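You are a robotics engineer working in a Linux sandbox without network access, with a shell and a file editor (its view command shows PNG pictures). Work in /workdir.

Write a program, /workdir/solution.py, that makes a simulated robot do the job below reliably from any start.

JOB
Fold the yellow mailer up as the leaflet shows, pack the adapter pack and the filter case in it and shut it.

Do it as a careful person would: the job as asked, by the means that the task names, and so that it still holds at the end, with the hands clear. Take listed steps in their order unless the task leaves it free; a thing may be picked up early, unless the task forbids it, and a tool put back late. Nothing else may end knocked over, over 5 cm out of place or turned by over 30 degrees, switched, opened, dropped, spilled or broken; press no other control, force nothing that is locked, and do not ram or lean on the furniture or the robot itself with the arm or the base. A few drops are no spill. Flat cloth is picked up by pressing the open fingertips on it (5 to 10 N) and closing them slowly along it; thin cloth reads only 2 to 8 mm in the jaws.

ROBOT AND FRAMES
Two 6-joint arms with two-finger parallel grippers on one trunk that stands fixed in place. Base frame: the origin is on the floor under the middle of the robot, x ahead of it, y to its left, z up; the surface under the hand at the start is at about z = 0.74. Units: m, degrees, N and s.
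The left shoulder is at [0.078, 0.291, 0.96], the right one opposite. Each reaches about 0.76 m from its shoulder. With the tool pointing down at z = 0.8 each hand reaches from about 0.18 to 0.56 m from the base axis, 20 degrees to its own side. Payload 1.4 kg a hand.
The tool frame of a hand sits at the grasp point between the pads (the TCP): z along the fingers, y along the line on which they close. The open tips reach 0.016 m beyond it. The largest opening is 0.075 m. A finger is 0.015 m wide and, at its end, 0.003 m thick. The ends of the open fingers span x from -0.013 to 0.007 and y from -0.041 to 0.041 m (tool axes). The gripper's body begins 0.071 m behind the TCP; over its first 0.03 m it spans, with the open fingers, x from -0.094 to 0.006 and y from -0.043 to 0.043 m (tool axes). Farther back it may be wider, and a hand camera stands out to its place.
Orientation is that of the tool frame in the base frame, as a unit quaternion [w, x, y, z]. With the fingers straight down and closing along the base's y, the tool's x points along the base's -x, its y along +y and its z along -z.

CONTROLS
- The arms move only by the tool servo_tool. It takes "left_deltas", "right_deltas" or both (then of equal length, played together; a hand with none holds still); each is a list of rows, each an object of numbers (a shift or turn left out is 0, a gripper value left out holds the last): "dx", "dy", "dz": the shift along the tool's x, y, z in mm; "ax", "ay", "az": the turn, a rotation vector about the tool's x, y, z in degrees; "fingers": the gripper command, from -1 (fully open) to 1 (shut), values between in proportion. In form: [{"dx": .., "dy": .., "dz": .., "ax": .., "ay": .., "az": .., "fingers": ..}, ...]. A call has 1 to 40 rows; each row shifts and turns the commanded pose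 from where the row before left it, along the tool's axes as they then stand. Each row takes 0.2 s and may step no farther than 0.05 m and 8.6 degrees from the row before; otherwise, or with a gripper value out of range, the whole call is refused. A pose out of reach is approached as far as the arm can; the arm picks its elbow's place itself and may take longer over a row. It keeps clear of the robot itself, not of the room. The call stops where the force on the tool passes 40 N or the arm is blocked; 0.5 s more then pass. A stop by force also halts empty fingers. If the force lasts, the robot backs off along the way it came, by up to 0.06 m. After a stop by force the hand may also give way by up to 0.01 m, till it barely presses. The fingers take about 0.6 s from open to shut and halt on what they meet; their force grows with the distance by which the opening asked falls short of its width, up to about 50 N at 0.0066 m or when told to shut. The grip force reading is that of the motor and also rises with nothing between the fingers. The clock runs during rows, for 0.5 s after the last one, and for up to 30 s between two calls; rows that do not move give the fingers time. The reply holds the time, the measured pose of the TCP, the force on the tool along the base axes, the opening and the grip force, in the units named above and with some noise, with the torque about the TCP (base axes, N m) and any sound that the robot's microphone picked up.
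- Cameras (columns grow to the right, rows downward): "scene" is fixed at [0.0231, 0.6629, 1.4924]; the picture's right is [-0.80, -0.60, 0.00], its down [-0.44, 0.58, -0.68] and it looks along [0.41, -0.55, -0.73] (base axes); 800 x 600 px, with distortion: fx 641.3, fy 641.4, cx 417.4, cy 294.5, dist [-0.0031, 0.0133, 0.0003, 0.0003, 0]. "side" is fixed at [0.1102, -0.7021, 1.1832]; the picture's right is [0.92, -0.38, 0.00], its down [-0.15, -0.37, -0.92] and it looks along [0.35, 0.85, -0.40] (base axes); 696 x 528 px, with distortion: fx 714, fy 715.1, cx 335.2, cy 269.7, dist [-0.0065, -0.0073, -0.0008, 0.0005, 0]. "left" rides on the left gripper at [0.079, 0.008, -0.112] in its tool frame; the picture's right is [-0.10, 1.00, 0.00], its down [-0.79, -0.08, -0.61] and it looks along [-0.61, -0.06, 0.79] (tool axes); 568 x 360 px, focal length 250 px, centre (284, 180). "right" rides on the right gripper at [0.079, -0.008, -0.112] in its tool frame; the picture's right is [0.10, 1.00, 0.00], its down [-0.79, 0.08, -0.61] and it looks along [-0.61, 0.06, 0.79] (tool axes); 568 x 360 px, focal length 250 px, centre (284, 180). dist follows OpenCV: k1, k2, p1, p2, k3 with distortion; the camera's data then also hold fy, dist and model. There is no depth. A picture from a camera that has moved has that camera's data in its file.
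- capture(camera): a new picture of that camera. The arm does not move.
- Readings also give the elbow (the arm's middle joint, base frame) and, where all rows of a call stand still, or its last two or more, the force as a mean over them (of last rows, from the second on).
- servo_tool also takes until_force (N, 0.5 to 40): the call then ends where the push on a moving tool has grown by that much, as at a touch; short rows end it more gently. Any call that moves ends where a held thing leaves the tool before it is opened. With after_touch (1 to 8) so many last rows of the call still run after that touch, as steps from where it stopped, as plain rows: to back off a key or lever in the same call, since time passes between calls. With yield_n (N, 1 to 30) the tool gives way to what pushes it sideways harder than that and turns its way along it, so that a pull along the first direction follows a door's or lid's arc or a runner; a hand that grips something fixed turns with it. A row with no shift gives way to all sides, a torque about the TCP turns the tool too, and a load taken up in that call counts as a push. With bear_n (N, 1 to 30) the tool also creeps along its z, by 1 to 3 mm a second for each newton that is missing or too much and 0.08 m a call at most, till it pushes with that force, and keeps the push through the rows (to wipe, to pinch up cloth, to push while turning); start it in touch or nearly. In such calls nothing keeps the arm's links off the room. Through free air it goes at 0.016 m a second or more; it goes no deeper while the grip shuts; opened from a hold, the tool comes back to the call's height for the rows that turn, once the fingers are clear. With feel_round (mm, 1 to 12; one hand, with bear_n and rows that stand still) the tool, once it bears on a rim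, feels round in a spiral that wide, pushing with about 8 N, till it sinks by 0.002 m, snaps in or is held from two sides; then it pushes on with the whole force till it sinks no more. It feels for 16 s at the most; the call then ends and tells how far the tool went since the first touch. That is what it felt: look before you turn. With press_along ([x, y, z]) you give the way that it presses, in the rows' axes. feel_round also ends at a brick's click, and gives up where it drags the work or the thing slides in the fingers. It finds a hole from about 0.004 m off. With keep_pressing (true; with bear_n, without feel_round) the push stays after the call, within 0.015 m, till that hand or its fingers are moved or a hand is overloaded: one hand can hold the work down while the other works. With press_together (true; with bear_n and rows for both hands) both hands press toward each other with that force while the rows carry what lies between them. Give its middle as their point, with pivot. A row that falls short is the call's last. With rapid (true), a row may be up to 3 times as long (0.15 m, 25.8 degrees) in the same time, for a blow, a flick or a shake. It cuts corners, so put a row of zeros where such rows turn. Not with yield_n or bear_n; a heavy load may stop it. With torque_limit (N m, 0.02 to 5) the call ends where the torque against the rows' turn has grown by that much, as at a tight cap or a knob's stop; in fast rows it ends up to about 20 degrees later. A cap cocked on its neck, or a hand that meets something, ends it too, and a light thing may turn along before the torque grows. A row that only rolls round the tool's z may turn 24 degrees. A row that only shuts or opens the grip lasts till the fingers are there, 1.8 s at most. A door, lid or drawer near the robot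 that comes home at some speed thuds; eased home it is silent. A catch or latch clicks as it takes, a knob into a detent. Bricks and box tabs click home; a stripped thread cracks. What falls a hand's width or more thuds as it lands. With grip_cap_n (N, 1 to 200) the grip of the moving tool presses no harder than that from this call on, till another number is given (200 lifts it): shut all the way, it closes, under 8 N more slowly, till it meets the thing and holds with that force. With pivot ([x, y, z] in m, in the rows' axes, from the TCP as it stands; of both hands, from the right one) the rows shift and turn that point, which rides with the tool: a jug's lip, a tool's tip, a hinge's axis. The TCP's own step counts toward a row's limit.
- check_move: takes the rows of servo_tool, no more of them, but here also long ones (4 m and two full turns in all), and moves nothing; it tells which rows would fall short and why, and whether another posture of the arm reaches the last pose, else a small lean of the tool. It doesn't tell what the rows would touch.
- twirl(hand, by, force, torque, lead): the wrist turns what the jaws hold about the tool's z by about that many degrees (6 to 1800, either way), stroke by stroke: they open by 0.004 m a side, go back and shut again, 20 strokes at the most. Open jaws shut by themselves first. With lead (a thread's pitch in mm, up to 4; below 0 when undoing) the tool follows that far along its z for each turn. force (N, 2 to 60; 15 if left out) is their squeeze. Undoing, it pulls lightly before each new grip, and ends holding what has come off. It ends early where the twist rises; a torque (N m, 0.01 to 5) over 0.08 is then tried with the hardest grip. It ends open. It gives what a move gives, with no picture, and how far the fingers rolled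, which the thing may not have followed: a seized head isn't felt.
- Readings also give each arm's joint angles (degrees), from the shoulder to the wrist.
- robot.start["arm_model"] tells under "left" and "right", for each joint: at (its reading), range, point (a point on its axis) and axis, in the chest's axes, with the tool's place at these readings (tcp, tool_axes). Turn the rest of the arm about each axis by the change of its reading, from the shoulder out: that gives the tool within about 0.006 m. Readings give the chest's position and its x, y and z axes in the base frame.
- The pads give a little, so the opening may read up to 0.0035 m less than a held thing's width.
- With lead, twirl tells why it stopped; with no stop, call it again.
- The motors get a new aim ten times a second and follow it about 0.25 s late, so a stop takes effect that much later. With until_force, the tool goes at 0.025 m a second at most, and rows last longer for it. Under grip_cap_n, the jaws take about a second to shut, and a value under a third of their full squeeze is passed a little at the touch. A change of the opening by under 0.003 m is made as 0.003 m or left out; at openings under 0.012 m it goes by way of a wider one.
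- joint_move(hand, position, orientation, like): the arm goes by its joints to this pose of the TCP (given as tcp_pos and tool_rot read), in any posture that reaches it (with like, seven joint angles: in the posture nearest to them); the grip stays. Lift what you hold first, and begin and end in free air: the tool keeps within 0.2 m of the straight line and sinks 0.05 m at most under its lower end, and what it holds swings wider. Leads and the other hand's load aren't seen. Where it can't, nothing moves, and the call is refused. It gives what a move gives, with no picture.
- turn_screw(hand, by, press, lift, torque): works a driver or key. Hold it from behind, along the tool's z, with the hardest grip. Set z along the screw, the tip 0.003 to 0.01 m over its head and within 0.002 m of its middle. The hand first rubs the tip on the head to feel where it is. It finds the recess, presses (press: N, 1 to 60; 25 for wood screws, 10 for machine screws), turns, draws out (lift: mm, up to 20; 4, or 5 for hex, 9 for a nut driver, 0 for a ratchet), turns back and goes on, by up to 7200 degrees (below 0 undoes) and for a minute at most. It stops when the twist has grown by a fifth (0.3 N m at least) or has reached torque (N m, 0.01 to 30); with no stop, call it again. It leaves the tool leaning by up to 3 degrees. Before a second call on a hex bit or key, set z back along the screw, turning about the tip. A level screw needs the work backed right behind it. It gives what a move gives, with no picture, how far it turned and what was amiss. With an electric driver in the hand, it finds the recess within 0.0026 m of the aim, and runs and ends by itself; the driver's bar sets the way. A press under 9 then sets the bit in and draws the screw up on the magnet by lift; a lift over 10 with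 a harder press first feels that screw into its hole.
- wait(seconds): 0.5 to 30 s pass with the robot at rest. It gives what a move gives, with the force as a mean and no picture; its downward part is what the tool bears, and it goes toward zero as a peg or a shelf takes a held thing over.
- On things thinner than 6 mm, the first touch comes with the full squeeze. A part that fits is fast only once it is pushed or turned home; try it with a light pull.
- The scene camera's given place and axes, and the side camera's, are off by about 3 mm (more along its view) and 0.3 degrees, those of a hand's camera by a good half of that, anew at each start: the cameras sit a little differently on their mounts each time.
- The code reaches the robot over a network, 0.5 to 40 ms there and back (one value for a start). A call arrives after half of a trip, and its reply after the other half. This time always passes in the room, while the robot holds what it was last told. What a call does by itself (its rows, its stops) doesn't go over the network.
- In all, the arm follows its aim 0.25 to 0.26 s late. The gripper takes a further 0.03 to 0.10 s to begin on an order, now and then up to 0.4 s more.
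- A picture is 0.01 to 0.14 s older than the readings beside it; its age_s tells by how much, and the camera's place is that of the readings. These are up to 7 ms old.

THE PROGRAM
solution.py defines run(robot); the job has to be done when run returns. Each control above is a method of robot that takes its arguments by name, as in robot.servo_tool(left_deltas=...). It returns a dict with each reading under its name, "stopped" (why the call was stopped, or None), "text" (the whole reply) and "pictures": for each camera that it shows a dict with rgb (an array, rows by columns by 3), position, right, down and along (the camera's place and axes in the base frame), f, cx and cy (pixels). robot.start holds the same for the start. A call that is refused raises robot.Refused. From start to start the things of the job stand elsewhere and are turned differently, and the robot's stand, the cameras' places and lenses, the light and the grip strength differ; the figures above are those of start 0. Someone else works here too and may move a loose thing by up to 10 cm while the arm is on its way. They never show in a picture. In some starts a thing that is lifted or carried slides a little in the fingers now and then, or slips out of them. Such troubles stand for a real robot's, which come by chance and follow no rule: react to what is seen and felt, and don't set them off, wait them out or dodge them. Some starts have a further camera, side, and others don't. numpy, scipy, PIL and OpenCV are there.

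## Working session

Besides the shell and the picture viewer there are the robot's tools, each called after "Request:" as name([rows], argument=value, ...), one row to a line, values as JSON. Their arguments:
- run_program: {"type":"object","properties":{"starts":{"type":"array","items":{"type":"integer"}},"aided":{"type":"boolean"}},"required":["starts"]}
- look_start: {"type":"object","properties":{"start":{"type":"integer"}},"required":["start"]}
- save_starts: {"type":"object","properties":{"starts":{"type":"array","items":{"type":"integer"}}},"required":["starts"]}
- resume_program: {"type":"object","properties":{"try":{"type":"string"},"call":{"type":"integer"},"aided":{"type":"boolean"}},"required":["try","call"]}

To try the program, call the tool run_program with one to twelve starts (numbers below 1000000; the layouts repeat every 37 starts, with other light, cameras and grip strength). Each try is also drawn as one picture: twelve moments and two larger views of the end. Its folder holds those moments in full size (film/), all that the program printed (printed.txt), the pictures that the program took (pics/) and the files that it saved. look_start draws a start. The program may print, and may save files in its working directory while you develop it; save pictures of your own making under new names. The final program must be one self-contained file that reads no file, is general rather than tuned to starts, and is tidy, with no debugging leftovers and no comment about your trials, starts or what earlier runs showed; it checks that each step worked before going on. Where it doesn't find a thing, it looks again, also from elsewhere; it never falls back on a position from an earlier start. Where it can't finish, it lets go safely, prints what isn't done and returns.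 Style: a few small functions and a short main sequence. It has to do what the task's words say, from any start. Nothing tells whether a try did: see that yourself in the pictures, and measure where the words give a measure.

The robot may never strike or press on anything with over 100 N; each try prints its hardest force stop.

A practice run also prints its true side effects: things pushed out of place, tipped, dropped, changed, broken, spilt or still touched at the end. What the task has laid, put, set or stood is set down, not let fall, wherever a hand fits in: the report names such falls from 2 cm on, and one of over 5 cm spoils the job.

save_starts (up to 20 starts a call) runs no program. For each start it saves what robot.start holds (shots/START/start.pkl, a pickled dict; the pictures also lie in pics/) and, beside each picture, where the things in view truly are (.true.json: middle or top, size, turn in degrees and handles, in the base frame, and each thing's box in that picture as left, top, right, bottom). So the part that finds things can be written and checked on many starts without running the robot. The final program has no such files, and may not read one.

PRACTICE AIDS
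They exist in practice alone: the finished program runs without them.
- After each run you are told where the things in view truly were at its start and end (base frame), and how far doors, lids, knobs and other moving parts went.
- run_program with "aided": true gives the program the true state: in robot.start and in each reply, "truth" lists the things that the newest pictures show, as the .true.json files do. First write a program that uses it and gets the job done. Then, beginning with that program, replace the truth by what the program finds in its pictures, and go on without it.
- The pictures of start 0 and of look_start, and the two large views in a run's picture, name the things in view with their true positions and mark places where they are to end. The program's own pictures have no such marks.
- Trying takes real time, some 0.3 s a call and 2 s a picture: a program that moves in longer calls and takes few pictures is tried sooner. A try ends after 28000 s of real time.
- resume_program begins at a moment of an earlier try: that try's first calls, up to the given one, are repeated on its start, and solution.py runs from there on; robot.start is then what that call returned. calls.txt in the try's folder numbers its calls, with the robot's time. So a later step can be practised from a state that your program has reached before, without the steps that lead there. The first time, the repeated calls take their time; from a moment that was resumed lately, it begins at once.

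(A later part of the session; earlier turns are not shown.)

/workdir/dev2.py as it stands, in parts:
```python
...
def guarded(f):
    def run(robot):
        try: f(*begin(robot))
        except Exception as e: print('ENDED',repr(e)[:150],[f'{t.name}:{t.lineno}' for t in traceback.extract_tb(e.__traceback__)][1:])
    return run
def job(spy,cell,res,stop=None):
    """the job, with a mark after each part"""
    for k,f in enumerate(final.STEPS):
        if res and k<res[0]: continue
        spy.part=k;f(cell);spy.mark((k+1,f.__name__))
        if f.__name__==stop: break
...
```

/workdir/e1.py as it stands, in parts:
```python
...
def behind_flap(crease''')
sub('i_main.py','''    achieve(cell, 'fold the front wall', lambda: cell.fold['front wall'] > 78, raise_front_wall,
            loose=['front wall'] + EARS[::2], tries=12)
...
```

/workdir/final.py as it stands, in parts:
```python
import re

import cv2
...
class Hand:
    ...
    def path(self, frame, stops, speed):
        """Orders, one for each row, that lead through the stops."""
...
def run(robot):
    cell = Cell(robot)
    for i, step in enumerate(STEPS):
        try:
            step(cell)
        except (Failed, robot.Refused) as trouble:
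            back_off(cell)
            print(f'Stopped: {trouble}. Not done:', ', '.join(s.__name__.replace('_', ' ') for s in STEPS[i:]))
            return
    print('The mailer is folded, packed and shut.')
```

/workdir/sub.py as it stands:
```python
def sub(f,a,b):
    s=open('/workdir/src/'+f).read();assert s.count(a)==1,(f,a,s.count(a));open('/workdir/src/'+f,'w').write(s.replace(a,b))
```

```bash
cd /workdir; cat src/e_place.py src/g_pack.py; cat build.py
```

```text
# ---------------------------------------------------------------- room on the table

class Table:
    """Where the table ends in front, and how far each place on it is from the things that stand there."""
    STEP, SHAPE, CORNER = 5, (180, 240), np.array([100, -500])

    def __init__(self, pictures, mailer):
        cells = np.dstack([*np.indices(self.SHAPE), np.zeros(self.SHAPE)]) * self.STEP + (*self.CORNER, TABLE)
        blank = np.uint8(panel_at(apply(inv(mailer.frame), cells.reshape(-1, 3))) >= 0).reshape(self.SHAPE)
        under, near = (cv2.dilate(blank, np.ones((size, size))) > 0 for size in (5, 21))
        votes = np.zeros(self.SHAPE)
        for picture in pictures:
            pixel = picture.pixels(cells)
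            colour = np.log(np.stack([sample(c, pixel) for c in cv2.split(picture.rgb)], -1) + 5)
            seen = sample(picture.unhidden, pixel, 0) > 0.99
            colour -= np.median(colour[seen & near & ~under], 0)
            bare = (np.ptp(colour, axis=-1) < 0.09) & (colour.mean(-1) > -0.6) & (colour.mean(-1) < 0.3)
            votes += seen * np.where(bare, 1, -0.9)
        no_table = ((votes > 0) & ~under).sum(1)[:self.cell(mailer.frame[:3, 3])[0]] < 10
        self.edge = self.CORNER[0] + self.STEP * np.flatnonzero(np.r_[True, no_table])[-1]
        taken = np.uint8((votes < 0) & ~under & (cells[..., 0] > self.edge + 25))
        taken = cv2.morphologyEx(taken, cv2.MORPH_OPEN, np.ones((5, 5)))
        self.distance = cv2.distanceTransform(1 - taken, cv2.DIST_L2, 5) * self.STEP

    def cell(self, points):
        return tuple(np.round((points[..., :2] - self.CORNER) / self.STEP).astype(int).clip(0, np.array(self.SHAPE) - 1).T)

    def crowding(self, rim, place, room=15):
        """By how much the mailer at this place comes too near to things, or to the table's edge."""
        nearest = self.distance[self.cell(apply(on_table(*place), rim))].min()
        return max(room - nearest, 0) + max(self.edge + 75 - place[0], 0)


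WORK_PLACE, PLAY = np.array([392, 146, 10]), np.array([14, 18, 5])
GRIP_RADIUS = 95


def low_rim(mailer):
    rim = mailer.rim()[::3]
    return rim[rim[:, 2] < 70]


def work_place(cell):
    """The free place for the mailer that is handiest for the arms."""
    rim = low_rim(cell.mailer)
    return min(WORK_PLACE + grid(range(-60, 61, 6), range(0, 181, 6), [0]),
               key=lambda place: abs(place - WORK_PLACE) @ (1, 0.6, 0) + 20 * cell.table.crowding(rim, place))


def in_place(cell, leeway=1):
    here = place_of(cell.mailer.frame)
    off = here - work_place(cell)
    return (abs(off) < leeway * PLAY).all() and cell.table.crowding(low_rim(cell.mailer), here, 5) < 10 * leeway


def turning_place(cell, here, goal):
    """Where to turn the blank on its way, so that it sweeps over nothing."""
    def cost(via):
        corners = np.array([here, (*via, here[2]), (*via, goal[2]), goal])
        path = np.linspace(corners[:-1], corners[1:], 9)[1:].reshape(-1, 3)
        length = np.linalg.norm(np.diff(corners[:, :2], axis=0), axis=1) @ (1.2, 0, 1)
        return length + 0.5 * max(via[1] - 220, 0) + 5 * sum(cell.table.crowding(rim, place) for place in path)

    rim = low_rim(cell.mailer)
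    return min(grid(range(345, 441, 15), range(110, 321, 15)), key=cost)


def drag(cell, grips, motion):
    """Press a fingertip of each hand on the blank, at these points, and shift or turn it. The fingers
    creep on the card, so they go farther than it is to go, and farther still where it has not followed before.
    What the soft arms lag is made up for at the end."""
    here, plans, in_mm = place_of(cell.mailer.frame), {}, (1, 1, np.radians(GRIP_RADIUS))
    cell.dragged_from.append(here)
    creep = 8 * (np.linalg.norm((cell.dragged_from - here) * in_mm, axis=1) < 5).sum()
    stroke = np.linspace(0, motion * (1.2 + min(creep, 32) / np.linalg.norm(motion * in_mm)), 3 + int(abs(motion[2]) / 6))
    for hand, point in grips.items():
        points = np.array([apply(on_table(*here + step) @ inv(on_table(*here)), (*point, TABLE))[:2] for step in stroke])
        pull = np.gradient(points, axis=0)
        pull *= 6 / np.linalg.norm(pull, axis=1)[:, None]
        plans[hand] = np.array([at(*p, CARD, -65, 9, -4, 0, 0, 10, *f) for p, f in zip(points * (1, hand.s), pull * (1, hand.s))])
    cell.move({hand: [above(stops[0], 70)] for hand, stops in plans.items()}, frame=WORLD)
    cell.move({hand: [above(stops[0], 12)] for hand, stops in plans.items()}, frame=WORLD)
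    for hand, stops in plans.items():
        stops[:, 2] = press(cell, hand, changed(stops[0], fx=0, fy=0), 12, WORLD) - 1
    cell.move(plans, speed=60, frame=WORLD)
    orders = {hand: stops[-1].copy() for hand, stops in plans.items()}
    for _ in range(2):
        for hand, stops in plans.items():
            orders[hand][:2] += np.clip(stops[-1] - cell.tip(hand, frame=WORLD), -20, 20)[:2]
        cell.move({hand: [stop] * 2 for hand, stop in orders.items()}, speed=60, frame=WORLD)
    ends = {hand: cell.tip(hand, frame=WORLD) for hand in plans}
    cell.move({hand: [changed(stop, z=CARD + 2), above(stop, 70)] for hand, stop in ends.items()}, frame=WORLD)
    cell.mailer.frame = on_table(*here + motion)


def move_blank(cell):
    """One stroke towards the work place: one hand shifts the flat blank, two hands turn it."""
    here, goal = place_of(cell.mailer.frame), work_place(cell)
    by = wrap(goal[2] - here[2])
    askew = abs(by) >= PLAY[2]
    target = turning_place(cell, here, np.r_[goal[:2], here[2] + by]) if askew else goal[:2]
    if askew and np.linalg.norm(target - here[:2]) < 20:
        by = np.clip(by, -55, 55)
        grips = {hand: here[:2] + hand.s * GRIP_RADIUS * way(100 - by / 2 - 4 * np.sign(by)) for hand in cell.hands}
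        drag(cell, grips, np.array([0, 0, by]))
    else:
        park(cell, cell.right)
        drag(cell, {cell.left: here[:2]}, np.r_[target - here[:2], 0])


def on_front_wall(gap, tilt=0, y=35):
    """The fingers astride the standing front wall, which is tipped outwards by tilt."""
    return carried(at(-56.5, y, 29, -90, 30, 0, gap), about((-56.5, 0, CARD / 2), Y, -tilt))


def astride_front_wall(cell, y=35):
    """The open fingers round the front wall, as far outwards as it leans."""
    return on_front_wall(40, np.clip(88 - cell.fold['front wall'], 0, 40), y)


def move_box(cell):
    """Take the mailer by its front wall and slide it to the work place."""
    open_, shut = changed(astride_front_wall(cell), gap=34), on_front_wall(0)
    park(cell, cell.right)
    cell.move({cell.left: [changed(above(open_, 70), y=90), above(open_, 40), open_]})
    cell.move({cell.left: [shut] * 4}, grip_cap_n=200)
    cell.mailer.frame = on_table(*work_place(cell))
    cell.move({cell.left: [shut] * 3}, speed=80)
    cell.move({cell.left: [open_] * 3}, may_slip=True)
    cell.move({cell.left: [above(open_, 45), changed(above(open_, 70), y=90)]}, may_slip=True)


# ---------------------------------------------------------------- the goods

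# name: length, width and height, and the place across the mailer where it goes
GOODS = {'adapter pack': ((72, 52, 18), 35), 'filter case': ((56, 56, 17), -35)}
GOODS_VIEWS = [at(430, 330, 240, -90, 0, 0, OPEN), at(430, 170, 240, -90, 0, 0, OPEN), at(340, 250, 240, -20, 0, 0, OPEN),
               at(500, 300, 200, -70, 0, 0, OPEN), at(360, 390, 240, -90, 0, 0, OPEN), at(380, 60, 260, -90, 0, 0, OPEN)]
GRASP, UPRIGHT = at(3, 0, 9, 0, 33, 0, OPEN), at(0, 0, 9, 0, -8, 0, OPEN)
BESIDE_BOX = changed(GRASP, y=155, z=85, gap=0)
# the room that the open fingers, the gripper's body and the camera take, in the tool's frame
HAND_PARTS = np.array([[(-18, -46, -71), (12, 46, 20)], [(-100, -48, -230), (12, 48, -66)], [(0, -35, -140), (105, 35, -85)]])


def good_corners(name):
    length, width, height = GOODS[name][0]
    return grid((-length / 2, length / 2), (-width / 2, width / 2), (3.5, 3.5 + height))


def colour_patches(picture, name):
    """Convex outlines of what has the pack's red or the case's blue; the grey table is the measure of the light."""
    pixel = picture.pixels(grid(range(250, 650, 10), range(-400, 400, 10), [TABLE]))
    colours = np.stack([sample(c, pixel) for c in cv2.split(picture.rgb)], -1)[sample(picture.unhidden, pixel, 0) > 0.99]
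    r, g, b = np.moveaxis(picture.rgb / np.median(colours[np.ptp(colours, axis=1) < 0.3 * colours.max(1)], 0), -1, 0)
    tint = np.sqrt(r / (g + 0.04) * (r - g > 3 * abs(g - b))) if name == 'adapter pack' else b / (np.maximum(r, g) + 0.025)
    vivid = np.float32(tint > 1.06)[::2, ::2].copy()
    for level in (0.85, 1.08, 1.17, 1.3):
        mask = cv2.morphologyEx(np.uint8(tint > level), cv2.MORPH_OPEN, np.ones((2, 2)))
        mask = cv2.morphologyEx(mask, cv2.MORPH_CLOSE, np.ones((7, 7)))
        for contour in cv2.findContours(mask, cv2.RETR_LIST, cv2.CHAIN_APPROX_SIMPLE)[0]:
            hull = np.float32(cv2.convexHull(contour)[:, 0]) - 0.5
            if 300 < cv2.contourArea(hull) < min(20000, 40 * covered(vivid, [hull])):
                yield hull


def see_good(picture, name):
    """The place where a patch of the good's colour, size and shape lies in the picture; or None."""
    def overlap(place):
        outline = cv2.convexHull(np.float32(picture.pixels(apply(on_table(*place), shape))))
        shared = cv2.intersectConvexConvex(patch, outline)[0]
        return shared / (cv2.contourArea(patch) + cv2.contourArea(outline) - shared)

    shapes = [good_corners(name)] + ([grid((-25.5, 25.5), (-25.5, 25.5), [20.5])] if name == 'filter case' else [])
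    best, found = 0.78, None
    for patch in colour_patches(picture, name):
        for shape in shapes:
            x, y = picture.on_plane(cv2.minAreaRect(patch)[0], TABLE + shape[:, 2].mean())
            if 180 < x < 780 and abs(y) < 560:
                place = climb(overlap, grid([x], [y], range(0, 180, 20)), [6, 6, 12], 5)
                if overlap(place) > best:
                    best, found = overlap(place), place
    return found


def see_packed(cell, name):
    """Look into the mailer: the place of this good if it is there, or None."""
    view = at(-20, 10, 130, -90, -8, 0, OPEN)
    park(cell, cell.right)
    cell.move({cell.left: [changed(view, x=-40, y=110)] + [view] * 3})
    place = see_good(cell.look(cell.left), name)
    cell.move({cell.left: [changed(view, x=-40, y=110), FAR_VIEW]})
    return place if place is not None and (abs(apply(inv(cell.mailer.frame), (*place[:2], TABLE))) < (55, 85, 1)).all() else None


def find_good(cell, name):
    for view in GOODS_VIEWS:
        cell.move({cell.right: [view] * 3}, frame=WORLD)
        place = see_good(cell.look(cell.right), name)
        if place is not None:
            return place
    raise Failed(f'the {name} is not to be found')


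def awkwardness(cell, frame, stop):
    """How far the right hand must lean to reach this stop, and how far it comes too near the robot, the mailer
    or, with its camera, another thing."""
    T = frame @ tool_pose(stop * cell.right.mirror)
    reached = forward(-1, within_reach(-1, T, TIP))
    nearest = apply(reached, grid([-20, 100], (-30, 30), (-71, -135)))[:, 0].min()
    card = apply(inv(reached) @ cell.mailer.frame, cell.mailer.rim())[:, None]
    touched = ((card > HAND_PARTS[:, 0]) & (card < HAND_PARTS[:, 1])).all(2).sum()
    camera = apply(reached, grid([145], (-35, 0, 35), [-115]))
    crowded = ((cell.table.distance[cell.table.cell(camera)] == 0) & (camera[:, 2] < TABLE + 110)).any()
    lean = np.linalg.norm(rotvec(T[:3, :3].T @ reached[:3, :3]))
    return lean + max(175 - nearest, 0) + 4 * np.sqrt(touched) + 40 * crowded


def best_grasp(cell, name, place):
    """The easiest way to take a good: one of its frames that look alike, and the leaning or the upright stop."""
    def cost(grasp):
        frame, stop = grasp
        return awkwardness(cell, frame, stop) + 12 * (stop is UPRIGHT) + 0.02 * abs(wrap(place_of(frame)[2] - 25))

    frames = [on_table(*place[:2], place[2] + a) for a in range(0, 360, 180 if name == 'adapter pack' else 90)]
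    for frame, stop in sorted(((frame, stop) for frame in frames for stop in (GRASP, UPRIGHT)), key=cost):
        if cost((frame, stop)) < 60 and cell.can_reach(cell.right, [above(stop, 130), stop], frame):
            return frame, stop
    raise Failed(f'there is no getting at the {name}')


def holds(cell, name):
    return abs(cell.gap(cell.right) - GOODS[name][0][1]) < 6


def grip(cell, name, frame, stop):
    cell.move({cell.right: [above(stop, 35), stop, stop]}, speed=100, frame=frame)
    cell.move({cell.right: [changed(stop, gap=0)] * 5}, frame=frame, grip_cap_n=25)
    if not holds(cell, name):
        raise Failed(f'the {name} is not in the fingers')
    return frame, changed(stop, gap=0)


def pick(cell, name):
    """Find a good, look again from close by and grip it. Gives its frame and the stop."""
    hand, place = cell.right, find_good(cell, name)
    for _ in range(4):
        frame, stop = best_grasp(cell, name, place)
        view = behind(changed(stop, pitch=min(stop[4], 10)), 100)
        cell.move({hand: [above(view, 30)] + [view] * 3}, frame=frame)
        seen = see_good(cell.look(hand), name)
        still = seen is not None and np.linalg.norm((seen - place)[:2]) < 15 and abs(wrap(seen[2] - place[2], 90)) < 12
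        place = find_good(cell, name) if seen is None else seen
        if still:
            return grip(cell, name, on_table(*place[:2], place_of(frame)[2] + wrap(place[2] - place_of(frame)[2], 90)), stop)
    raise Failed(f'the {name} does not keep its place')


def set_down(cell, frame, stop, height):
    cell.move({cell.right: [above(stop, height), stop, stop]}, speed=80, frame=frame)
    cell.move({cell.right: [changed(stop, gap=OPEN)] * 3 + [changed(above(stop, 110), gap=OPEN)]}, frame=frame, may_slip=True)


def turn_good(cell, frame, stop):
    """Set the good down again, turned and if need be shifted so that the leaning hand can take it."""
    def cost(step):
        turned = on_table(*step + (*frame[:2, 3], 0))
        return (awkwardness(cell, turned, GRASP) + awkwardness(cell, turned, UPRIGHT)
                + 0.15 * np.linalg.norm(step[:2]) + 0.02 * abs(step[2] - 80))

    step = min(grid((-25, 0, 25), (-50, -25, 0), range(-10, 111, 30)), key=cost)
    cell.move({cell.right: [above(stop, 4)]}, speed=60, frame=frame)
    set_down(cell, on_table(*step + (*frame[:2, 3], 0)), stop, 4)


def set_in(cell, name):
    """Lower the good in the hand to its place in the mailer, tilted so that the hand clears the side wall."""
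    hand, ((_, width, _), y) = cell.right, GOODS[name]
    down = carried(changed(GRASP, x=5, y=-y, z=13, gap=0), about((5, -y, 13), X, -y / 3))
    cell.move({hand: [above(down, 72), above(down, 45)]})
    if not holds(cell, name) or cell.tip(hand)[2] > down[2] + 53:
        raise Failed(f'the {name} does not go in')
    cell.move({hand: [down, down]}, speed=80)
    cell.laid.add(name)
    loose = changed(down, gap=width + 9)
    cell.move({hand: [loose] * 3}, may_slip=True)
    cell.move({hand: [loose, changed(loose, x=-10, z=95), changed(BESIDE_BOX, x=-30, z=120, gap=OPEN)]}, may_slip=True)


def bring(cell, name):
    """Take a good from the table to the mailer. If that fails while it is held, put it back."""
    hand = cell.right
    for _ in range(3):
        frame, stop = pick(cell, name)
        if stop[4] == GRASP[4]:
            break
        turn_good(cell, frame, stop)
    else:
        raise Failed(f'the {name} lies awkwardly')
    way_in = [changed(BESIDE_BOX, y=200, z=40), changed(BESIDE_BOX, z=40)]
    try:
        cell.move({hand: [above(stop, 30)]}, frame=frame)
        cell.move({hand: way_in})
        survey(cell, hands=[cell.left])
        if not in_place(cell, 3):
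            raise Failed('the mailer has shifted')
        cell.move({hand: [BESIDE_BOX]})
        set_in(cell, name)
    except Failed:
        if holds(cell, name):
            cell.move({hand: [changed(cell.tip(hand), z=BESIDE_BOX[2], gap=0), BESIDE_BOX] + way_in[::-1]}, may_slip=True)
            set_down(cell, frame, stop, 30)
        raise


def set_straight(cell, name, place):
    """Lift a good that has fallen into the mailer, or lies in the way of the lid's flaps, and set it in again."""
    askew = wrap(place[2] - place_of(cell.mailer.frame)[2], 180 if name == 'adapter pack' else 90)
    if abs(askew) > 35:
        raise Failed(f'the {name} lies crosswise in the mailer')
    frame, stop = on_table(*place[:2], place_of(cell.mailer.frame)[2] + askew), changed(GRASP, gap=GOODS[name][0][1] + 14)
    cell.move({cell.right: [changed(stop, x=-20, y=150, z=100)]})
    cell.move({cell.right: [above(stop, 80)]}, frame=frame)
    cell.move({cell.right: [above(grip(cell, name, frame, stop)[1], 30)]}, speed=80, frame=frame)
    set_in(cell, name)


def pack(cell, name):
    if cell.inside[name] is None:
        bring(cell, name)
    else:
        set_straight(cell, name, cell.inside[name])


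def is_packed(cell, name):
    """Look whether the good lies in the mailer, set down by the hand and clear of where the lid's flaps will go."""
    place = cell.inside[name] = see_packed(cell, name)
    if place is None:
        return False
    x, y, _ = apply(inv(cell.mailer.frame) @ on_table(*place), good_corners(name)).T
    return name in cell.laid and x.min() > -48 and x.max() < 62 and abs(y).max() < 76
import glob
open('/workdir/final.py','w').write(''.join(open(f).read() for f in sorted(glob.glob('/workdir/src/*.py'))).rstrip()+'\n')
```

```bash
cd /workdir; grep MARK runs/120_start2985/log.txt | head -3; cat > solution.py <<'EOF'
import sys;sys.path.insert(0,'/workdir')
from dev2 import *
def test(spy,cell,res):
    job(spy,cell,res,'raise_walls')
run=guarded(test)
EOF
grep -B12 -A12 "STOP 235" runs/120_start2985/log.txt | cut -c1-190
```

```text
MARK (1, 'lay_out') call 144 t=197.8 real=326
MARK (1, 'fold the front wall') call 221 t=344.5 real=532
MARK (1, 'slide the mailer within reach') call 254 t=424.1 real=697
224 raise_back_wall:974 L[252,27,39][-1,-1,-2]w73F[10,4,-3]   
225 raise_back_wall:975 R[-59,54,77][-1,2,-2]w40F[1,1,-2]  fw=83 bw=1 lid=1 row=1 M=(399,212,7,3,3) 
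226 raise_back_wall:976 R[-46,122,84][-1,2,-1]w10F[-4,-4,1]   
227 raise_back_wall:977 R[-21,79,12][-1,1,1]w0F[0,0,2]   
228 raise_back_wall:977 R[-25,82,-2][22,-31,29]w0F[-2,-2,20]  bw=4 lid=3 row=2 M=(399,212,7,2,1) 
229 raise_back_wall:978 L[16,27,212][4,2,-2]w73F[8,3,0]  bw=97 lid=9 tf=1 rbe=0 M=(399,213,7,3,1) 
230 raise_back_wall:979 wait bw=98 M=(399,213,7,2,1) 
231 raise_back_wall:980 L[231,27,128][1,1,-1]w73F[-11,-5,0]  bw=49 lid=1 row=1 M=(399,213,7,1,0) 
232 raise_back_wall:981 R[0,187,18][0,2,0]w70F[5,4,-3]   
233 fold_back_wall:992 R[0,187,11][0,2,1]w70F[0,-1,1]   
234 fold_back_wall:992 R[-8,189,-3][24,-29,27]w70F[3,-4,22]  row=0 
235 fold_back_wall:993 L[-53,25,156][-71,-6,81]w73F[3,1,0]  bw=118 lid=5 M=(368,212,16,1,0) 
  !STOP 235 fold_back_wall stopped in row 17 (right hand): the force on the tool passed its limit at 40 N (the readings are fro
236 fold_back_wall:993 L[12,31,85][0,0,2]w73F[-3,-1,2] R[-9,188,-5][23,-30,25]w70F[-2,-1,26]  bw=100 lid=1 tf=0 M=(366,212,16,1,0) 
237 fold_back_wall:993 L[18,31,77][-1,0,2]w73F[-3,-2,1] R[-10,188,-5][23,-31,25]w70F[-1,0,26]  bw=97 
238 fold_back_wall:995 L[4,40,45][17,2,0]w73F[2,-1,5]  bw=114 M=(364,211,17,0,0) 
239 fold_back_wall:996 wait bw=113 M=(363,211,17,0,0) 
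240 fold_back_wall:997 L[59,33,84][0,2,-1]w73F[-5,-1,3]  bw=80 M=(363,211,17,1,0) 
241 fold_back_wall:998 L[-1,177,91][-1,2,1]w0F[3,3,-2]   
242 lift_off:909 R[-2,188,96][-2,3,-7]w70F[0,-1,-3]   
243 survey:755 L[-67,131,150][-1,2,0]w75F[2,1,0] R[-67,132,143][-1,2,-7]w74F[0,0,-1]   
244 survey:756 capture  
245 survey:756 capture  
  seen 0.78 0.93 [352.4 216.6  17.1] [-10.6   5.6   0.1] fw=84/83 bw=58/80 lfe=-1/-0 lbe=1/1 rfe=-3/-0 rbe=1/-0
ACT slide the mailer within reach 1
```

Request:
resume_program(try="120_start2985", call=144, aided=true)

```text
start 2985: the program ran to its end; ended at 335 s after 59 calls; force stops 6, the hardest at 40 N; side effects: none; picture: runs/121_start2985/film.png
truly, at the start (base frame, m): yellow mailer middle [0.4, 0.303, 0.741], turned 140.0 degrees; adapter pack middle [0.432, -0.092, 0.753], turned -56.0 degrees; yellow mailer inside top [0.397, 0.3, 0.743], turned 140.0 degrees; filter case middle [0.358, -0.142, 0.752], turned -56.0 degrees; yellow mailer back wall middle [0.343, 0.236, 0.741], turned to -0.0 degrees (shut 90.0, open 0.0); yellow mailer lid middle [0.288, 0.171, 0.741], turned to -0.0 degrees (shut 90.0, open 0.0); yellow mailer right back ear middle [0.261, 0.309, 0.741], turned to 0.0 degrees (shut 90.0, open 0.0); yellow mailer right lid wing middle [0.212, 0.235, 0.741], turned to 0.0 degrees (shut 90.0, open 0.0); yellow mailer right outer wall middle [0.309, 0.38, 0.741], turned to -0.0 degrees (shut 90.0, open 0.0); yellow mailer left back ear middle [0.428, 0.166, 0.741], turned to 0.0 degrees (shut 90.0, open 0.0); yellow mailer left lid wing middle [0.363, 0.106, 0.741], turned to 0.0 degrees (shut 90.0, open 0.0); yellow mailer tuck flap middle [0.235, 0.109, 0.741], turned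 to -0.0 degrees (shut 90.0, open 0.0); yellow mailer right wall top middle [0.283, 0.402, 0.741], turned to 0.0 degrees (shut 90.0, open 0.0); yellow mailer left outer wall middle [0.49, 0.226, 0.741], turned to -0.0 degrees (shut 90.0, open 0.0); yellow mailer right inner wall middle [0.258, 0.423, 0.741], turned to 0.0 degrees (shut 90.0, open 0.0); yellow mailer front wall middle [0.456, 0.369, 0.741], turned to 0.0 degrees (shut 90.0, open 0.0)
truly, at the end (base frame, m): yellow mailer middle [0.403, 0.209, 0.742], turned -84.0 degrees; adapter pack middle [0.432, -0.093, 0.753], turned -56.0 degrees; yellow mailer inside top [0.407, 0.209, 0.743], turned -84.0 degrees; filter case middle [0.357, -0.143, 0.752], turned -56.0 degrees; yellow mailer right lid wing middle [0.459, 0.115, 0.858], turned to 0.5 degrees (shut 90.0, open 0.0); yellow mailer left lid wing middle [0.437, 0.313, 0.858], turned to 0.5 degrees (shut 90.0, open 0.0); yellow mailer right front ear middle [0.348, 0.092, 0.768], turned to -1.0 degrees (shut 90.0, open 0.0); yellow mailer left front ear middle [0.324, 0.311, 0.768], turned to -1.0 degrees (shut 90.0, open 0.0); yellow mailer tuck flap middle [0.441, 0.213, 0.938], turned to 0.3 degrees (shut 90.0, open 0.0); yellow mailer right wall top middle [0.42, 0.057, 0.742], turned to -0.5 degrees (shut 90.0, open 0.0); yellow mailer right outer wall middle [0.416, 0.091, 0.742], turned to 0.0 degrees (shut 90.0, open 0.0); yellow mailer left wall top middle [0.386, 0.361, 0.742], turned to 0.1 degrees (shut 90.0, open 0.0); yellow mailer right inner wall middle [0.424, 0.024, 0.741], turned to 0.4 degrees (shut 90.0, open 0.0); yellow mailer left outer wall middle [0.39, 0.327, 0.742], turned to 0.0 degrees (shut 90.0, open 0.0); yellow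 mailer lid middle [0.449, 0.214, 0.857], turned to 0.5 degrees (shut 90.0, open 0.0); yellow mailer left inner wall middle [0.383, 0.394, 0.742], turned to -0.0 degrees (shut 90.0, open 0.0)
truly, parts that move: yellow mailer back wall turns from 90 (shut) to 0 (open) degrees: -0 at the start, -0.2 to 157.1 on the way, 99.5 at the end; yellow mailer lid turns from 90 (shut) to 0 (open) degrees: -0 at the start, -1.2 to 9.9 on the way, 0.5 at the end; yellow mailer right back ear turns from 90 (shut) to 0 (open) degrees: 0 at the start, -61.6 to 1.4 on the way, -33.6 at the end; yellow mailer right lid wing turns from 90 (shut) to 0 (open) degrees: 0 at the start, 0 to 1.1 on the way, 0.5 at the end; yellow mailer right outer wall turns from 90 (shut) to 0 (open) degrees: -0 at the start, -0 to 1.4 on the way, 0 at the end; yellow mailer left back ear turns from 90 (shut) to 0 (open) degrees: 0 at the start, -61.6 to 0.8 on the way, -33.6 at the end; yellow mailer left lid wing turns from 90 (shut) to 0 (open) degrees: 0 at the start, 0 to 0.6 on the way, 0.5 at the end; yellow mailer tuck flap turns from 90 (shut) to 0 (open) degrees: -0 at the start, -0 to 0.4 on the way, 0.3 at the end
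resumed at (1, 'lay_out') 144
fold the front wall x3
  !STOP 183 raise_back_wall stopped in row 5 (left hand): the force on the tool passed its limit at 40 N (the readings are from
```

```bash
cd /workdir; cut -c1-150 runs/121_start2985/log.txt | head -40
```

```text
ACT fold the front wall 1
145 park:657 R[-95,361,199][3,-1,-1]w0F[-3,-2,-2]  lfe=1 lbe=1 rfe=1 rbe=1 rlw=1 M=(400,206,7,1,0) ada=(432,-93,753,-56,0) fil=(357,-143,752,-56,0) go
146 catch_front_wall:917 L[-91,24,10][-7,-1,-1]w75F[0,1,2]   
147 catch_front_wall:917 L[-91,25,3][2,1,4]w75F[1,-2,15]  M=(400,206,7,0,0) 
148 catch_front_wall:917 L[-83,24,9][-7,-1,-1]w75F[-1,-1,3]  M=(399,206,7,1,0) 
149 catch_front_wall:917 L[-84,25,2][2,1,4]w75F[-2,-3,18]  M=(399,206,7,0,0) 
150 catch_front_wall:922 L[-84,25,1][3,0,5]w75F[-2,-4,22]   
151 catch_front_wall:923 L[-83,25,1][-3,1,5]w72F[-6,-5,26]  fw=1 
152 catch_front_wall:925 L[-79,26,2][2,5,7]w57F[0,-3,28]  fw=0 low=1 M=(398,206,7,0,0) 
153 catch_front_wall:925 L[-71,24,15][-24,10,19]w56F[1,-3,24]   
154 catch_front_wall:926 L[-77,26,78][-5,1,-1]w75F[1,-1,-3]  M=(398,206,7,1,0) 
155 survey:755 L[-70,130,149][-2,0,-1]w75F[0,1,0] R[-66,130,152][2,-1,2]w74F[-2,-2,0]   
156 survey:756 capture  
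157 survey:756 capture  
  seen 0.74 0.93 [385.5 211.2   8. ] [-12.5   5.2   1. ] fw=2/0 lfe=0/1 rfe=0/1
ACT fold the front wall 2
158 park:657 R[-95,361,199][2,-1,-1]w74F[-3,-1,-2]   
159 catch_front_wall:917 L[-89,21,11][-5,-4,1]w75F[0,0,2]   
160 catch_front_wall:917 L[-91,22,3][2,-2,4]w75F[1,-2,13]  M=(398,206,7,0,0) 
161 catch_front_wall:917 L[-83,23,8][-6,-2,-2]w75F[-2,1,2]  M=(398,206,7,1,0) 
162 catch_front_wall:917 L[-85,25,2][2,0,4]w75F[0,-4,20]  M=(398,206,7,0,0) 
163 catch_front_wall:922 L[-85,24,0][3,0,4]w75F[-3,-3,21]   
164 catch_front_wall:923 L[-82,25,1][-2,1,5]w70F[-6,-6,24]  fw=2 
165 catch_front_wall:925 L[-85,26,3][-3,4,8]w70F[-3,-4,27]  fw=8 
166 catch_front_wall:925 L[-75,24,16][-27,11,20]w60F[3,-2,24]  fw=11 M=(399,206,7,0,0) 
167 catch_front_wall:926 L[-79,26,79][-6,1,1]w75F[5,-2,-2]  M=(399,206,7,1,0) 
168 survey:755 L[-69,130,148][-3,0,-2]w75F[0,2,1] R[-64,131,152][1,0,2]w74F[-1,-2,0]   
169 survey:756 capture  
170 survey:756 capture  
  seen 0.75 0.94 [386.1 211.3   7.9] [-12.9   5.3   0.9] fw=13/11 lfe=2/1 rfe=0/1
ACT fold the front wall 3
171 fold_front_wall:941 L[-103,25,56][-5,0,0]w60F[-3,1,2] R[26,49,105][1,-1,2]w0F[-4,-4,-1]   
172 fold_front_wall:942 R[28,49,16][3,-1,6]w0F[1,1,0]   
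173 fold_front_wall:942 R[21,52,-4][17,-33,39]w0F[-2,-2,18]  M=(399,206,7,0,0) 
174 fold_front_wall:944 L[5,24,30][-29,6,-5]w60F[-8,0,4]  fw=136 lfe=-2 low=0 rfe=-2 M=(400,207,7,0,0) 
175 fold_front_wall:946 wait lfe=-4 rfe=-4 
176 fold_front_wall:947 L[-50,24,91][-5,-1,-2]w60F[1,0,-2]  fw=81 lfe=-1 rfe=-1 
177 lift_off:909 R[27,49,104][2,-1,2]w0F[2,1,-2]  M=(400,207,7,1,0) 
178 survey:755 L[-68,130,147][-2,0,-3]w73F[0,0,-1] R[-64,130,150][2,-1,0]w75F[2,2,0]   
179 survey:756 capture  
```

```bash
cd /workdir; cut -c1-170 runs/121_start2985/log.txt | sed -n 41,80p
```

```text
180 survey:756 capture  
  seen 0.65 0.90 [387.3 213.1   6.8] [-12.7   6.1  -0.2] fw=81/81 lfe=0/-1 rfe=0/-1
fold the front wall x3
MARK (1, 'fold the front wall') call 180 t=273.0 real=123
ACT fold the back wall 1
181 raise_back_wall:976 L[247,71,47][-6,0,-14]w73F[-9,-4,2] R[-59,52,30][1,0,1]w40F[2,4,0]   
182 raise_back_wall:978 R[-76,52,69][0,0,-2]w3F[1,4,-2]  fw=45 M=(405,210,8,40,1) 
183 raise_back_wall:979 L[253,53,36][0,25,-5]w73F[8,2,1]  M=(404,208,8,37,2) 
  !STOP 183 raise_back_wall stopped in row 5 (left hand): the force on the tool passed its limit at 40 N (the readings are from 
184 raise_back_wall:979 L[251,28,38][-2,-1,-3]w73F[12,5,-4] R[-77,53,69][-1,1,-2]w3F[0,3,-3]  M=(405,209,8,40,1) 
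185 raise_back_wall:980 R[-58,52,80][2,0,2]w40F[3,4,-2]  fw=81 bw=1 lid=1 row=1 M=(404,210,6,4,4) 
186 raise_back_wall:981 R[-42,119,88][3,-1,3]w16F[-4,-4,-1]   
187 raise_back_wall:982 R[-18,74,13][2,-4,3]w0F[-5,-6,2]   
188 raise_back_wall:982 R[-24,82,-4][22,-31,27]w0F[-1,-1,16]  bw=4 lid=3 M=(403,209,6,1,0) 
189 raise_back_wall:983 L[16,26,214][5,0,0]w73F[5,3,0]  bw=98 lid=9 rbe=0 M=(403,209,6,2,1) 
190 raise_back_wall:984 wait M=(403,209,6,1,0) 
191 raise_back_wall:985 L[232,27,128][1,0,-1]w73F[-11,-4,0]  bw=50 lid=1 M=(403,209,6,0,0) 
192 raise_back_wall:986 R[3,183,20][3,-2,2]w70F[6,3,-2]   
193 fold_back_wall:997 R[3,184,14][3,-1,3]w70F[-1,-1,1]   
194 fold_back_wall:997 R[-6,189,-2][27,-30,28]w70F[3,0,19]  row=0 M=(403,209,6,1,0) 
195 fold_back_wall:998 L[18,29,80][-1,-3,5]w73F[-4,0,3]  bw=134 lid=2 lbe=0 riw=1 M=(404,209,6,1,0) 
196 fold_back_wall:1000 L[4,29,68][17,-9,24]w74F[5,9,24]  bw=143 lid=10 lbe=-10 rbe=-10 riw=0 M=(404,209,6,0,0) 
197 fold_back_wall:1001 wait fw=68 bw=157 lid=-1 lbe=-62 rbe=-62 M=(403,208,6,0,0) 
198 fold_back_wall:1002 L[55,29,92][-4,-2,7]w75F[-3,-1,0]  bw=100 lid=0 lbe=-34 rbe=-34 M=(403,208,6,1,0) 
199 fold_back_wall:1003 L[-1,173,91][-1,-2,1]w0F[3,3,-1]   
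200 lift_off:909 R[0,184,104][0,-1,1]w70F[0,-1,-2]  rlw=0 M=(403,209,6,1,0) 
201 survey:755 L[-67,128,154][1,-1,4]w75F[1,2,0] R[-66,130,150][1,-1,0]w73F[2,1,-1]   
202 survey:756 capture  
203 survey:756 capture  
  seen 0.54 0.90 [392.5 215.8   6.6] [-10.5   6.8   0.6] fw=66/68 bw=97/100 lfe=0/-1 lbe=-37/-34 rfe=0/-1 rbe=-31/-34
MARK (1, 'fold the back wall') call 203 t=334.6 real=256
MARK (2, 'raise_walls') call 203 t=334.6 real=256
```

```bash
cd /workdir; python - <<'EOF'
from sub import sub
sub('a_model.py','import re\n','''"""Fold the yellow mailer, pack the adapter pack and the filter case in it, and shut it.

The hand cameras see the flat blank from several sides, which gives both its place and the arms' errors.
Each step is then a series of stops in the mailer's frame, and is checked by fitting a model of the
folded card to new pictures. Lengths are in mm, angles in degrees and forces in N.
"""
import re
''')
sub('i_main.py','except (Failed, robot.Refused) as trouble:','except Exception as trouble:')
EOF
python build.py; python - <<'EOF'
import ast,re,collections
s=open('/workdir/final.py').read();t=ast.parse(s)
used=collections.Counter(n.id for n in ast.walk(t) if isinstance(n,ast.Name) and isinstance(n.ctx,ast.Load))
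used.update(n.attr for n in ast.walk(t) if isinstance(n,ast.Attribute) and isinstance(n.ctx,ast.Load))
for n in ast.walk(t):
    if isinstance(n,(ast.FunctionDef,ast.ClassDef)) and not used[n.name] and not n.name.startswith('__'): print('unused',n.name)
    if isinstance(n,ast.Name) and isinstance(n.ctx,ast.Store) and not used[n.id] and n.id!='_': print('unused var',n.id,n.lineno)
    if isinstance(n,ast.Attribute) and isinstance(n.ctx,ast.Store) and not used[n.attr]: print('unused attr',n.attr)
    if isinstance(n,ast.FunctionDef):
        loads={m.id for m in ast.walk(n) if isinstance(m,ast.Name) and isinstance(m.ctx,ast.Load)}
        for m in ast.walk(n):
            if isinstance(m,ast.Name) and isinstance(m.ctx,ast.Store) and m.id not in loads and m.id!='_': print('local',n.name,m.id)
        for a in n.args.args:
            if a.arg not in loads and a.arg!='self': print('arg',n.name,a.arg)
        if n.end_lineno-n.lineno>26: print('long',n.name,n.end_lineno-n.lineno)
print(len(s.split('\n')),'lines; longest',max(map(len,s.split('\n'))))
EOF
grep -nE "truth|open\(|pickle|print\(|trial|earlier|TODO" final.py; cp final.py solution.py; cp final.py old/final_122.py
```

```text
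long fit 31
unused run
1549 lines; longest 130
1477:            print(f'{what}: {trouble}')
1546:            print(f'Stopped: {trouble}. Not done:', ', '.join(s.__name__.replace('_', ' ') for s in STEPS[i:]))
1548:    print('The mailer is folded, packed and shut.')
```

Request:
run_program(starts=[3699,3700,3701,3702,3703,3704,3705,3706,3707,3708,3709,3710])

```text
start 3699: the program ran to its end; ended at 637 s after 315 calls; force stops 0; side effects: none; picture: runs/122_start3699/film.png
truly, at the start (base frame, m): yellow mailer middle [0.461, 0.185, 0.741], turned -36.0 degrees; adapter pack middle [0.42, -0.226, 0.753], turned 169.0 degrees; yellow mailer inside top [0.463, 0.188, 0.743], turned -36.0 degrees; filter case middle [0.438, -0.137, 0.752], turned 169.0 degrees; goods tray middle [0.429, -0.182, 0.746], turned 169.0 degrees; yellow mailer left front ear middle [0.322, 0.179, 0.741], turned to -0.0 degrees (shut 90.0, open 0.0); yellow mailer front wall middle [0.41, 0.114, 0.741], turned to 0.0 degrees (shut 90.0, open 0.0); yellow mailer left outer wall middle [0.364, 0.254, 0.741], turned to -0.0 degrees (shut 90.0, open 0.0); yellow mailer left wall top middle [0.337, 0.274, 0.741], turned to -0.0 degrees (shut 90.0, open 0.0); yellow mailer left inner wall middle [0.309, 0.293, 0.741], turned to 0.0 degrees (shut 90.0, open 0.0); yellow mailer right front ear middle [0.5, 0.051, 0.741], turned to -0.0 degrees (shut 90.0, open 0.0); yellow mailer left back ear middle [0.421, 0.318, 0.741], turned to 0.0 degrees (shut 90.0, open 0.0); yellow mailer back wall middle [0.512, 0.256, 0.741], turned to -0.0 degrees (shut 90.0, open 0.0); yellow mailer right outer wall middle [0.558, 0.116, 0.741], turned to -0.0 degrees (shut 90.0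, open 0.0); yellow mailer right wall top middle [0.585, 0.096, 0.741], turned to 0.0 degrees (shut 90.0, open 0.0); yellow mailer right back ear middle [0.6, 0.191, 0.741], turned to 0.0 degrees (shut 90.0, open 0.0)
truly, at the end (base frame, m): yellow mailer middle [0.412, 0.16, 0.741], turned -82.0 degrees; adapter pack middle [0.403, 0.195, 0.752], turned 99.0 degrees; yellow mailer inside top [0.416, 0.16, 0.743], turned -82.0 degrees; filter case middle [0.415, 0.123, 0.751], turned -170.0 degrees; yellow mailer right wall top middle [0.424, 0.075, 0.803], turned to 82.0 degrees (shut 90.0, open 0.0); yellow mailer left wall top middle [0.401, 0.244, 0.803], turned to 82.9 degrees (shut 90.0, open 0.0); yellow mailer right front ear middle [0.392, 0.071, 0.771], turned to 89.5 degrees (shut 90.0, open 0.0); yellow mailer left front ear middle [0.369, 0.239, 0.771], turned to 89.5 degrees (shut 90.0, open 0.0); yellow mailer right outer wall middle [0.425, 0.072, 0.772], turned to 89.6 degrees (shut 90.0, open 0.0); yellow mailer left outer wall middle [0.4, 0.247, 0.772], turned to 89.6 degrees (shut 90.0, open 0.0); yellow mailer right lid wing middle [0.423, 0.085, 0.778], turned to 94.5 degrees (shut 90.0, open 0.0); yellow mailer right inner wall middle [0.424, 0.079, 0.773], turned to 97.3 degrees (shut 90.0, open 0.0); yellow mailer left lid wing middle [0.402, 0.234, 0.778], turned to 94.7 degrees (shut 90.0, open 0.0); yellow mailer left inner wall middle [0.401, 0.24, 0.773], turned to 96.4 degrees (shut 90.0, open 0.0); yellow mailer right back ear middle [0.455, 0.08, 0.77], turned to 89.5 degrees (shut 90.0, open 0.0); yellow mailer left back ear middle [0.431, 0.248, 0.77], turned to 89.5 degrees (shut 90.0, open 0.0)
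truly, parts that move: yellow mailer left front ear turns from 90 (shut) to 0 (open) degrees: -0 at the start, -10.6 to 141.5 on the way, 89.5 at the end; yellow mailer front wall turns from 90 (shut) to 0 (open) degrees: 0 at the start, 0 to 140 on the way, 89.2 at the end; yellow mailer left outer wall turns from 90 (shut) to 0 (open) degrees: -0 at the start, -0.1 to 90.4 on the way, 89.6 at the end; yellow mailer left wall top turns from 90 (shut) to 0 (open) degrees: -0 at the start, -0.4 to 99.1 on the way, 82.9 at the end; yellow mailer left inner wall turns from 90 (shut) to 0 (open) degrees: 0 at the start, 0 to 110.6 on the way, 96.4 at the end; yellow mailer right front ear turns from 90 (shut) to 0 (open) degrees: -0 at the start, -10.6 to 143.2 on the way, 89.5 at the end; yellow mailer left back ear turns from 90 (shut) to 0 (open) degrees: 0 at the start, -56.8 to 140.9 on the way, 89.5 at the end; yellow mailer back wall turns from 90 (shut) to 0 (open) degrees: -0 at the start, -0.2 to 155.6 on the way, 91.2 at the end
The mailer is folded, packed and shut.

start 3700: the program ran to its end; ended at 673 s after 336 calls; force stops 0; side effects: none; picture: runs/122_start3700/film.png
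truly, at the start (base frame, m): yellow mailer middle [0.395, 0.176, 0.741], turned -80.0 degrees; adapter pack middle [0.385, -0.105, 0.753], turned -3.0 degrees; yellow mailer inside top [0.399, 0.177, 0.743], turned -80.0 degrees; filter case middle [0.379, -0.195, 0.752], turned -3.0 degrees; yellow mailer front wall middle [0.309, 0.161, 0.741], turned to 0.0 degrees (shut 90.0, open 0.0); yellow mailer left front ear middle [0.291, 0.269, 0.741], turned to -0.0 degrees (shut 90.0, open 0.0); yellow mailer left outer wall middle [0.374, 0.293, 0.741], turned to -0.0 degrees (shut 90.0, open 0.0); yellow mailer left wall top middle [0.368, 0.327, 0.741], turned to 0.0 degrees (shut 90.0, open 0.0); goods tray middle [0.382, -0.15, 0.746], turned -3.0 degrees; yellow mailer back wall middle [0.481, 0.191, 0.741], turned to -0.0 degrees (shut 90.0, open 0.0); yellow mailer left inner wall middle [0.362, 0.359, 0.741], turned to 0.0 degrees (shut 90.0, open 0.0); yellow mailer right front ear middle [0.33, 0.053, 0.741], turned to -0.0 degrees (shut 90.0, open 0.0); yellow mailer left back ear middle [0.46, 0.299, 0.741], turned to 0.0 degrees (shut 90.0, open 0.0); yellow mailer right outer wall middle [0.416, 0.059, 0.741], turned to -0.0 degrees (shut 90.0, open 0.0); yellow mailer right wall top middle [0.422, 0.026, 0.741], turned to 0.0 degrees (shut 90.0, open 0.0); yellow mailer right inner wall middle [0.427, -0.007, 0.741], turned to 0.0 degrees (shut 90.0, open 0.0)
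truly, at the end (base frame, m): yellow mailer middle [0.402, 0.152, 0.741], turned -79.0 degrees; adapter pack middle [0.39, 0.19, 0.752], turned -77.0 degrees; yellow mailer inside top [0.406, 0.153, 0.743], turned -79.0 degrees; filter case middle [0.412, 0.122, 0.751], turned 11.0 degrees; yellow mailer right wall top middle [0.419, 0.068, 0.803], turned to 82.5 degrees (shut 90.0, open 0.0); yellow mailer left wall top middle [0.386, 0.236, 0.803], turned to 85.0 degrees (shut 90.0, open 0.0); yellow mailer right front ear middle [0.387, 0.062, 0.771], turned to 89.5 degrees (shut 90.0, open 0.0); yellow mailer left front ear middle [0.355, 0.229, 0.771], turned to 89.5 degrees (shut 90.0, open 0.0); yellow mailer right outer wall middle [0.419, 0.065, 0.772], turned to 89.6 degrees (shut 90.0, open 0.0); yellow mailer left outer wall middle [0.386, 0.239, 0.772], turned to 89.6 degrees (shut 90.0, open 0.0); yellow mailer right lid wing middle [0.417, 0.077, 0.778], turned to 91.4 degrees (shut 90.0, open 0.0); yellow mailer left lid wing middle [0.388, 0.228, 0.778], turned to 89.0 degrees (shut 90.0, open 0.0); yellow mailer right inner wall middle [0.418, 0.072, 0.773], turned to 96.8 degrees (shut 90.0, open 0.0); yellow mailer left inner wall middle [0.387, 0.232, 0.773], turned to 94.3 degrees (shut 90.0, open 0.0); yellow mailer right back ear middle [0.449, 0.074, 0.77], turned to 89.5 degrees (shut 90.0, open 0.0); yellow mailer left back ear middle [0.417, 0.241, 0.77], turned to 89.5 degrees (shut 90.0, open 0.0)
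truly, parts that move: yellow mailer front wall turns from 90 (shut) to 0 (open) degrees: 0 at the start, 0 to 141 on the way, 89.2 at the end; yellow mailer left front ear turns from 90 (shut) to 0 (open) degrees: -0 at the start, -12.7 to 143.6 on the way, 89.5 at the end; yellow mailer left outer wall turns from 90 (shut) to 0 (open) degrees: -0 at the start, -0.1 to 90.4 on the way, 89.6 at the end; yellow mailer left wall top turns from 90 (shut) to 0 (open) degrees: 0 at the start, -0.4 to 99.3 on the way, 85 at the end; yellow mailer back wall turns from 90 (shut) to 0 (open) degrees: -0 at the start, -0.2 to 156 on the way, 91.2 at the end; yellow mailer left inner wall turns from 90 (shut) to 0 (open) degrees: 0 at the start, 0 to 100.6 on the way, 94.3 at the end; yellow mailer right front ear turns from 90 (shut) to 0 (open) degrees: -0 at the start, -12.7 to 145.3 on the way, 89.5 at the end; yellow mailer left back ear turns from 90 (shut) to 0 (open) degrees: 0 at the start, -58 to 143.5 on the way, 89.5 at the end
pack the adapter pack: the adapter pack lies awkwardly
The mailer is folded, packed and shut.

start 3701: the program ran to its end; ended at 691 s after 339 calls; force stops 0; side effects: none; picture: runs/122_start3701/film.png
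truly, at the start (base frame, m): yellow mailer middle [0.32, 0.228, 0.741], turned -113.0 degrees; adapter pack middle [0.388, -0.13, 0.753], turned -173.0 degrees; yellow mailer inside top [0.324, 0.226, 0.743], turned -113.0 degrees; filter case middle [0.376, -0.041, 0.752], turned -173.0 degrees; yellow mailer front wall middle [0.241, 0.262, 0.741], turned to 0.0 degrees (shut 90.0, open 0.0); yellow mailer back wall middle [0.4, 0.193, 0.741], turned to -0.0 degrees (shut 90.0, open 0.0); yellow mailer left outer wall middle [0.367, 0.337, 0.741], turned to -0.0 degrees (shut 90.0, open 0.0); yellow mailer left front ear middle [0.285, 0.362, 0.741], turned to -0.0 degrees (shut 90.0, open 0.0); yellow mailer right outer wall middle [0.273, 0.118, 0.741], turned to -0.0 degrees (shut 90.0, open 0.0); yellow mailer left back ear middle [0.443, 0.295, 0.741], turned to 0.0 degrees (shut 90.0, open 0.0); yellow mailer right front ear middle [0.198, 0.16, 0.741], turned to -0.0 degrees (shut 90.0, open 0.0); yellow mailer left wall top middle [0.381, 0.368, 0.741], turned to 0.0 degrees (shut 90.0, open 0.0); yellow mailer right back ear middle [0.356, 0.093, 0.741], turned to 0.0 degrees (shut 90.0, open 0.0); yellow mailer right wall top middle [0.26, 0.087, 0.741], turned to 0.0 degrees (shut 90.0, open 0.0); yellow mailer left inner wall middle [0.394, 0.399, 0.741], turned to 0.0 degrees (shut 90.0, open 0.0); yellow mailer lid middle [0.479, 0.159, 0.741], turned to -0.0 degrees (shut 90.0, open 0.0)
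truly, at the end (base frame, m): yellow mailer middle [0.404, 0.137, 0.741], turned -82.0 degrees; adapter pack middle [0.391, 0.177, 0.752], turned 99.0 degrees; yellow mailer inside top [0.408, 0.137, 0.743], turned -82.0 degrees; filter case middle [0.412, 0.107, 0.751], turned -172.0 degrees; yellow mailer right wall top middle [0.416, 0.052, 0.803], turned to 81.4 degrees (shut 90.0, open 0.0); yellow mailer left wall top middle [0.392, 0.221, 0.803], turned to 82.5 degrees (shut 90.0, open 0.0); yellow mailer right front ear middle [0.385, 0.048, 0.771], turned to 89.5 degrees (shut 90.0, open 0.0); yellow mailer right outer wall middle [0.417, 0.049, 0.772], turned to 89.6 degrees (shut 90.0, open 0.0); yellow mailer left front ear middle [0.361, 0.216, 0.771], turned to 89.5 degrees (shut 90.0, open 0.0); yellow mailer right lid wing middle [0.416, 0.062, 0.778], turned to 92.5 degrees (shut 90.0, open 0.0); yellow mailer right inner wall middle [0.416, 0.056, 0.774], turned to 97.9 degrees (shut 90.0, open 0.0); goods tray middle [0.382, -0.085, 0.746], turned -173.0 degrees; yellow mailer left outer wall middle [0.392, 0.224, 0.772], turned to 89.6 degrees (shut 90.0, open 0.0); yellow mailer left lid wing middle [0.394, 0.212, 0.778], turned to 93.0 degrees (shut 90.0, open 0.0); yellow mailer left inner wall middle [0.393, 0.217, 0.773], turned to 96.8 degrees (shut 90.0, open 0.0); yellow mailer right back ear middle [0.447, 0.057, 0.77], turned to 89.5 degrees (shut 90.0, open 0.0)
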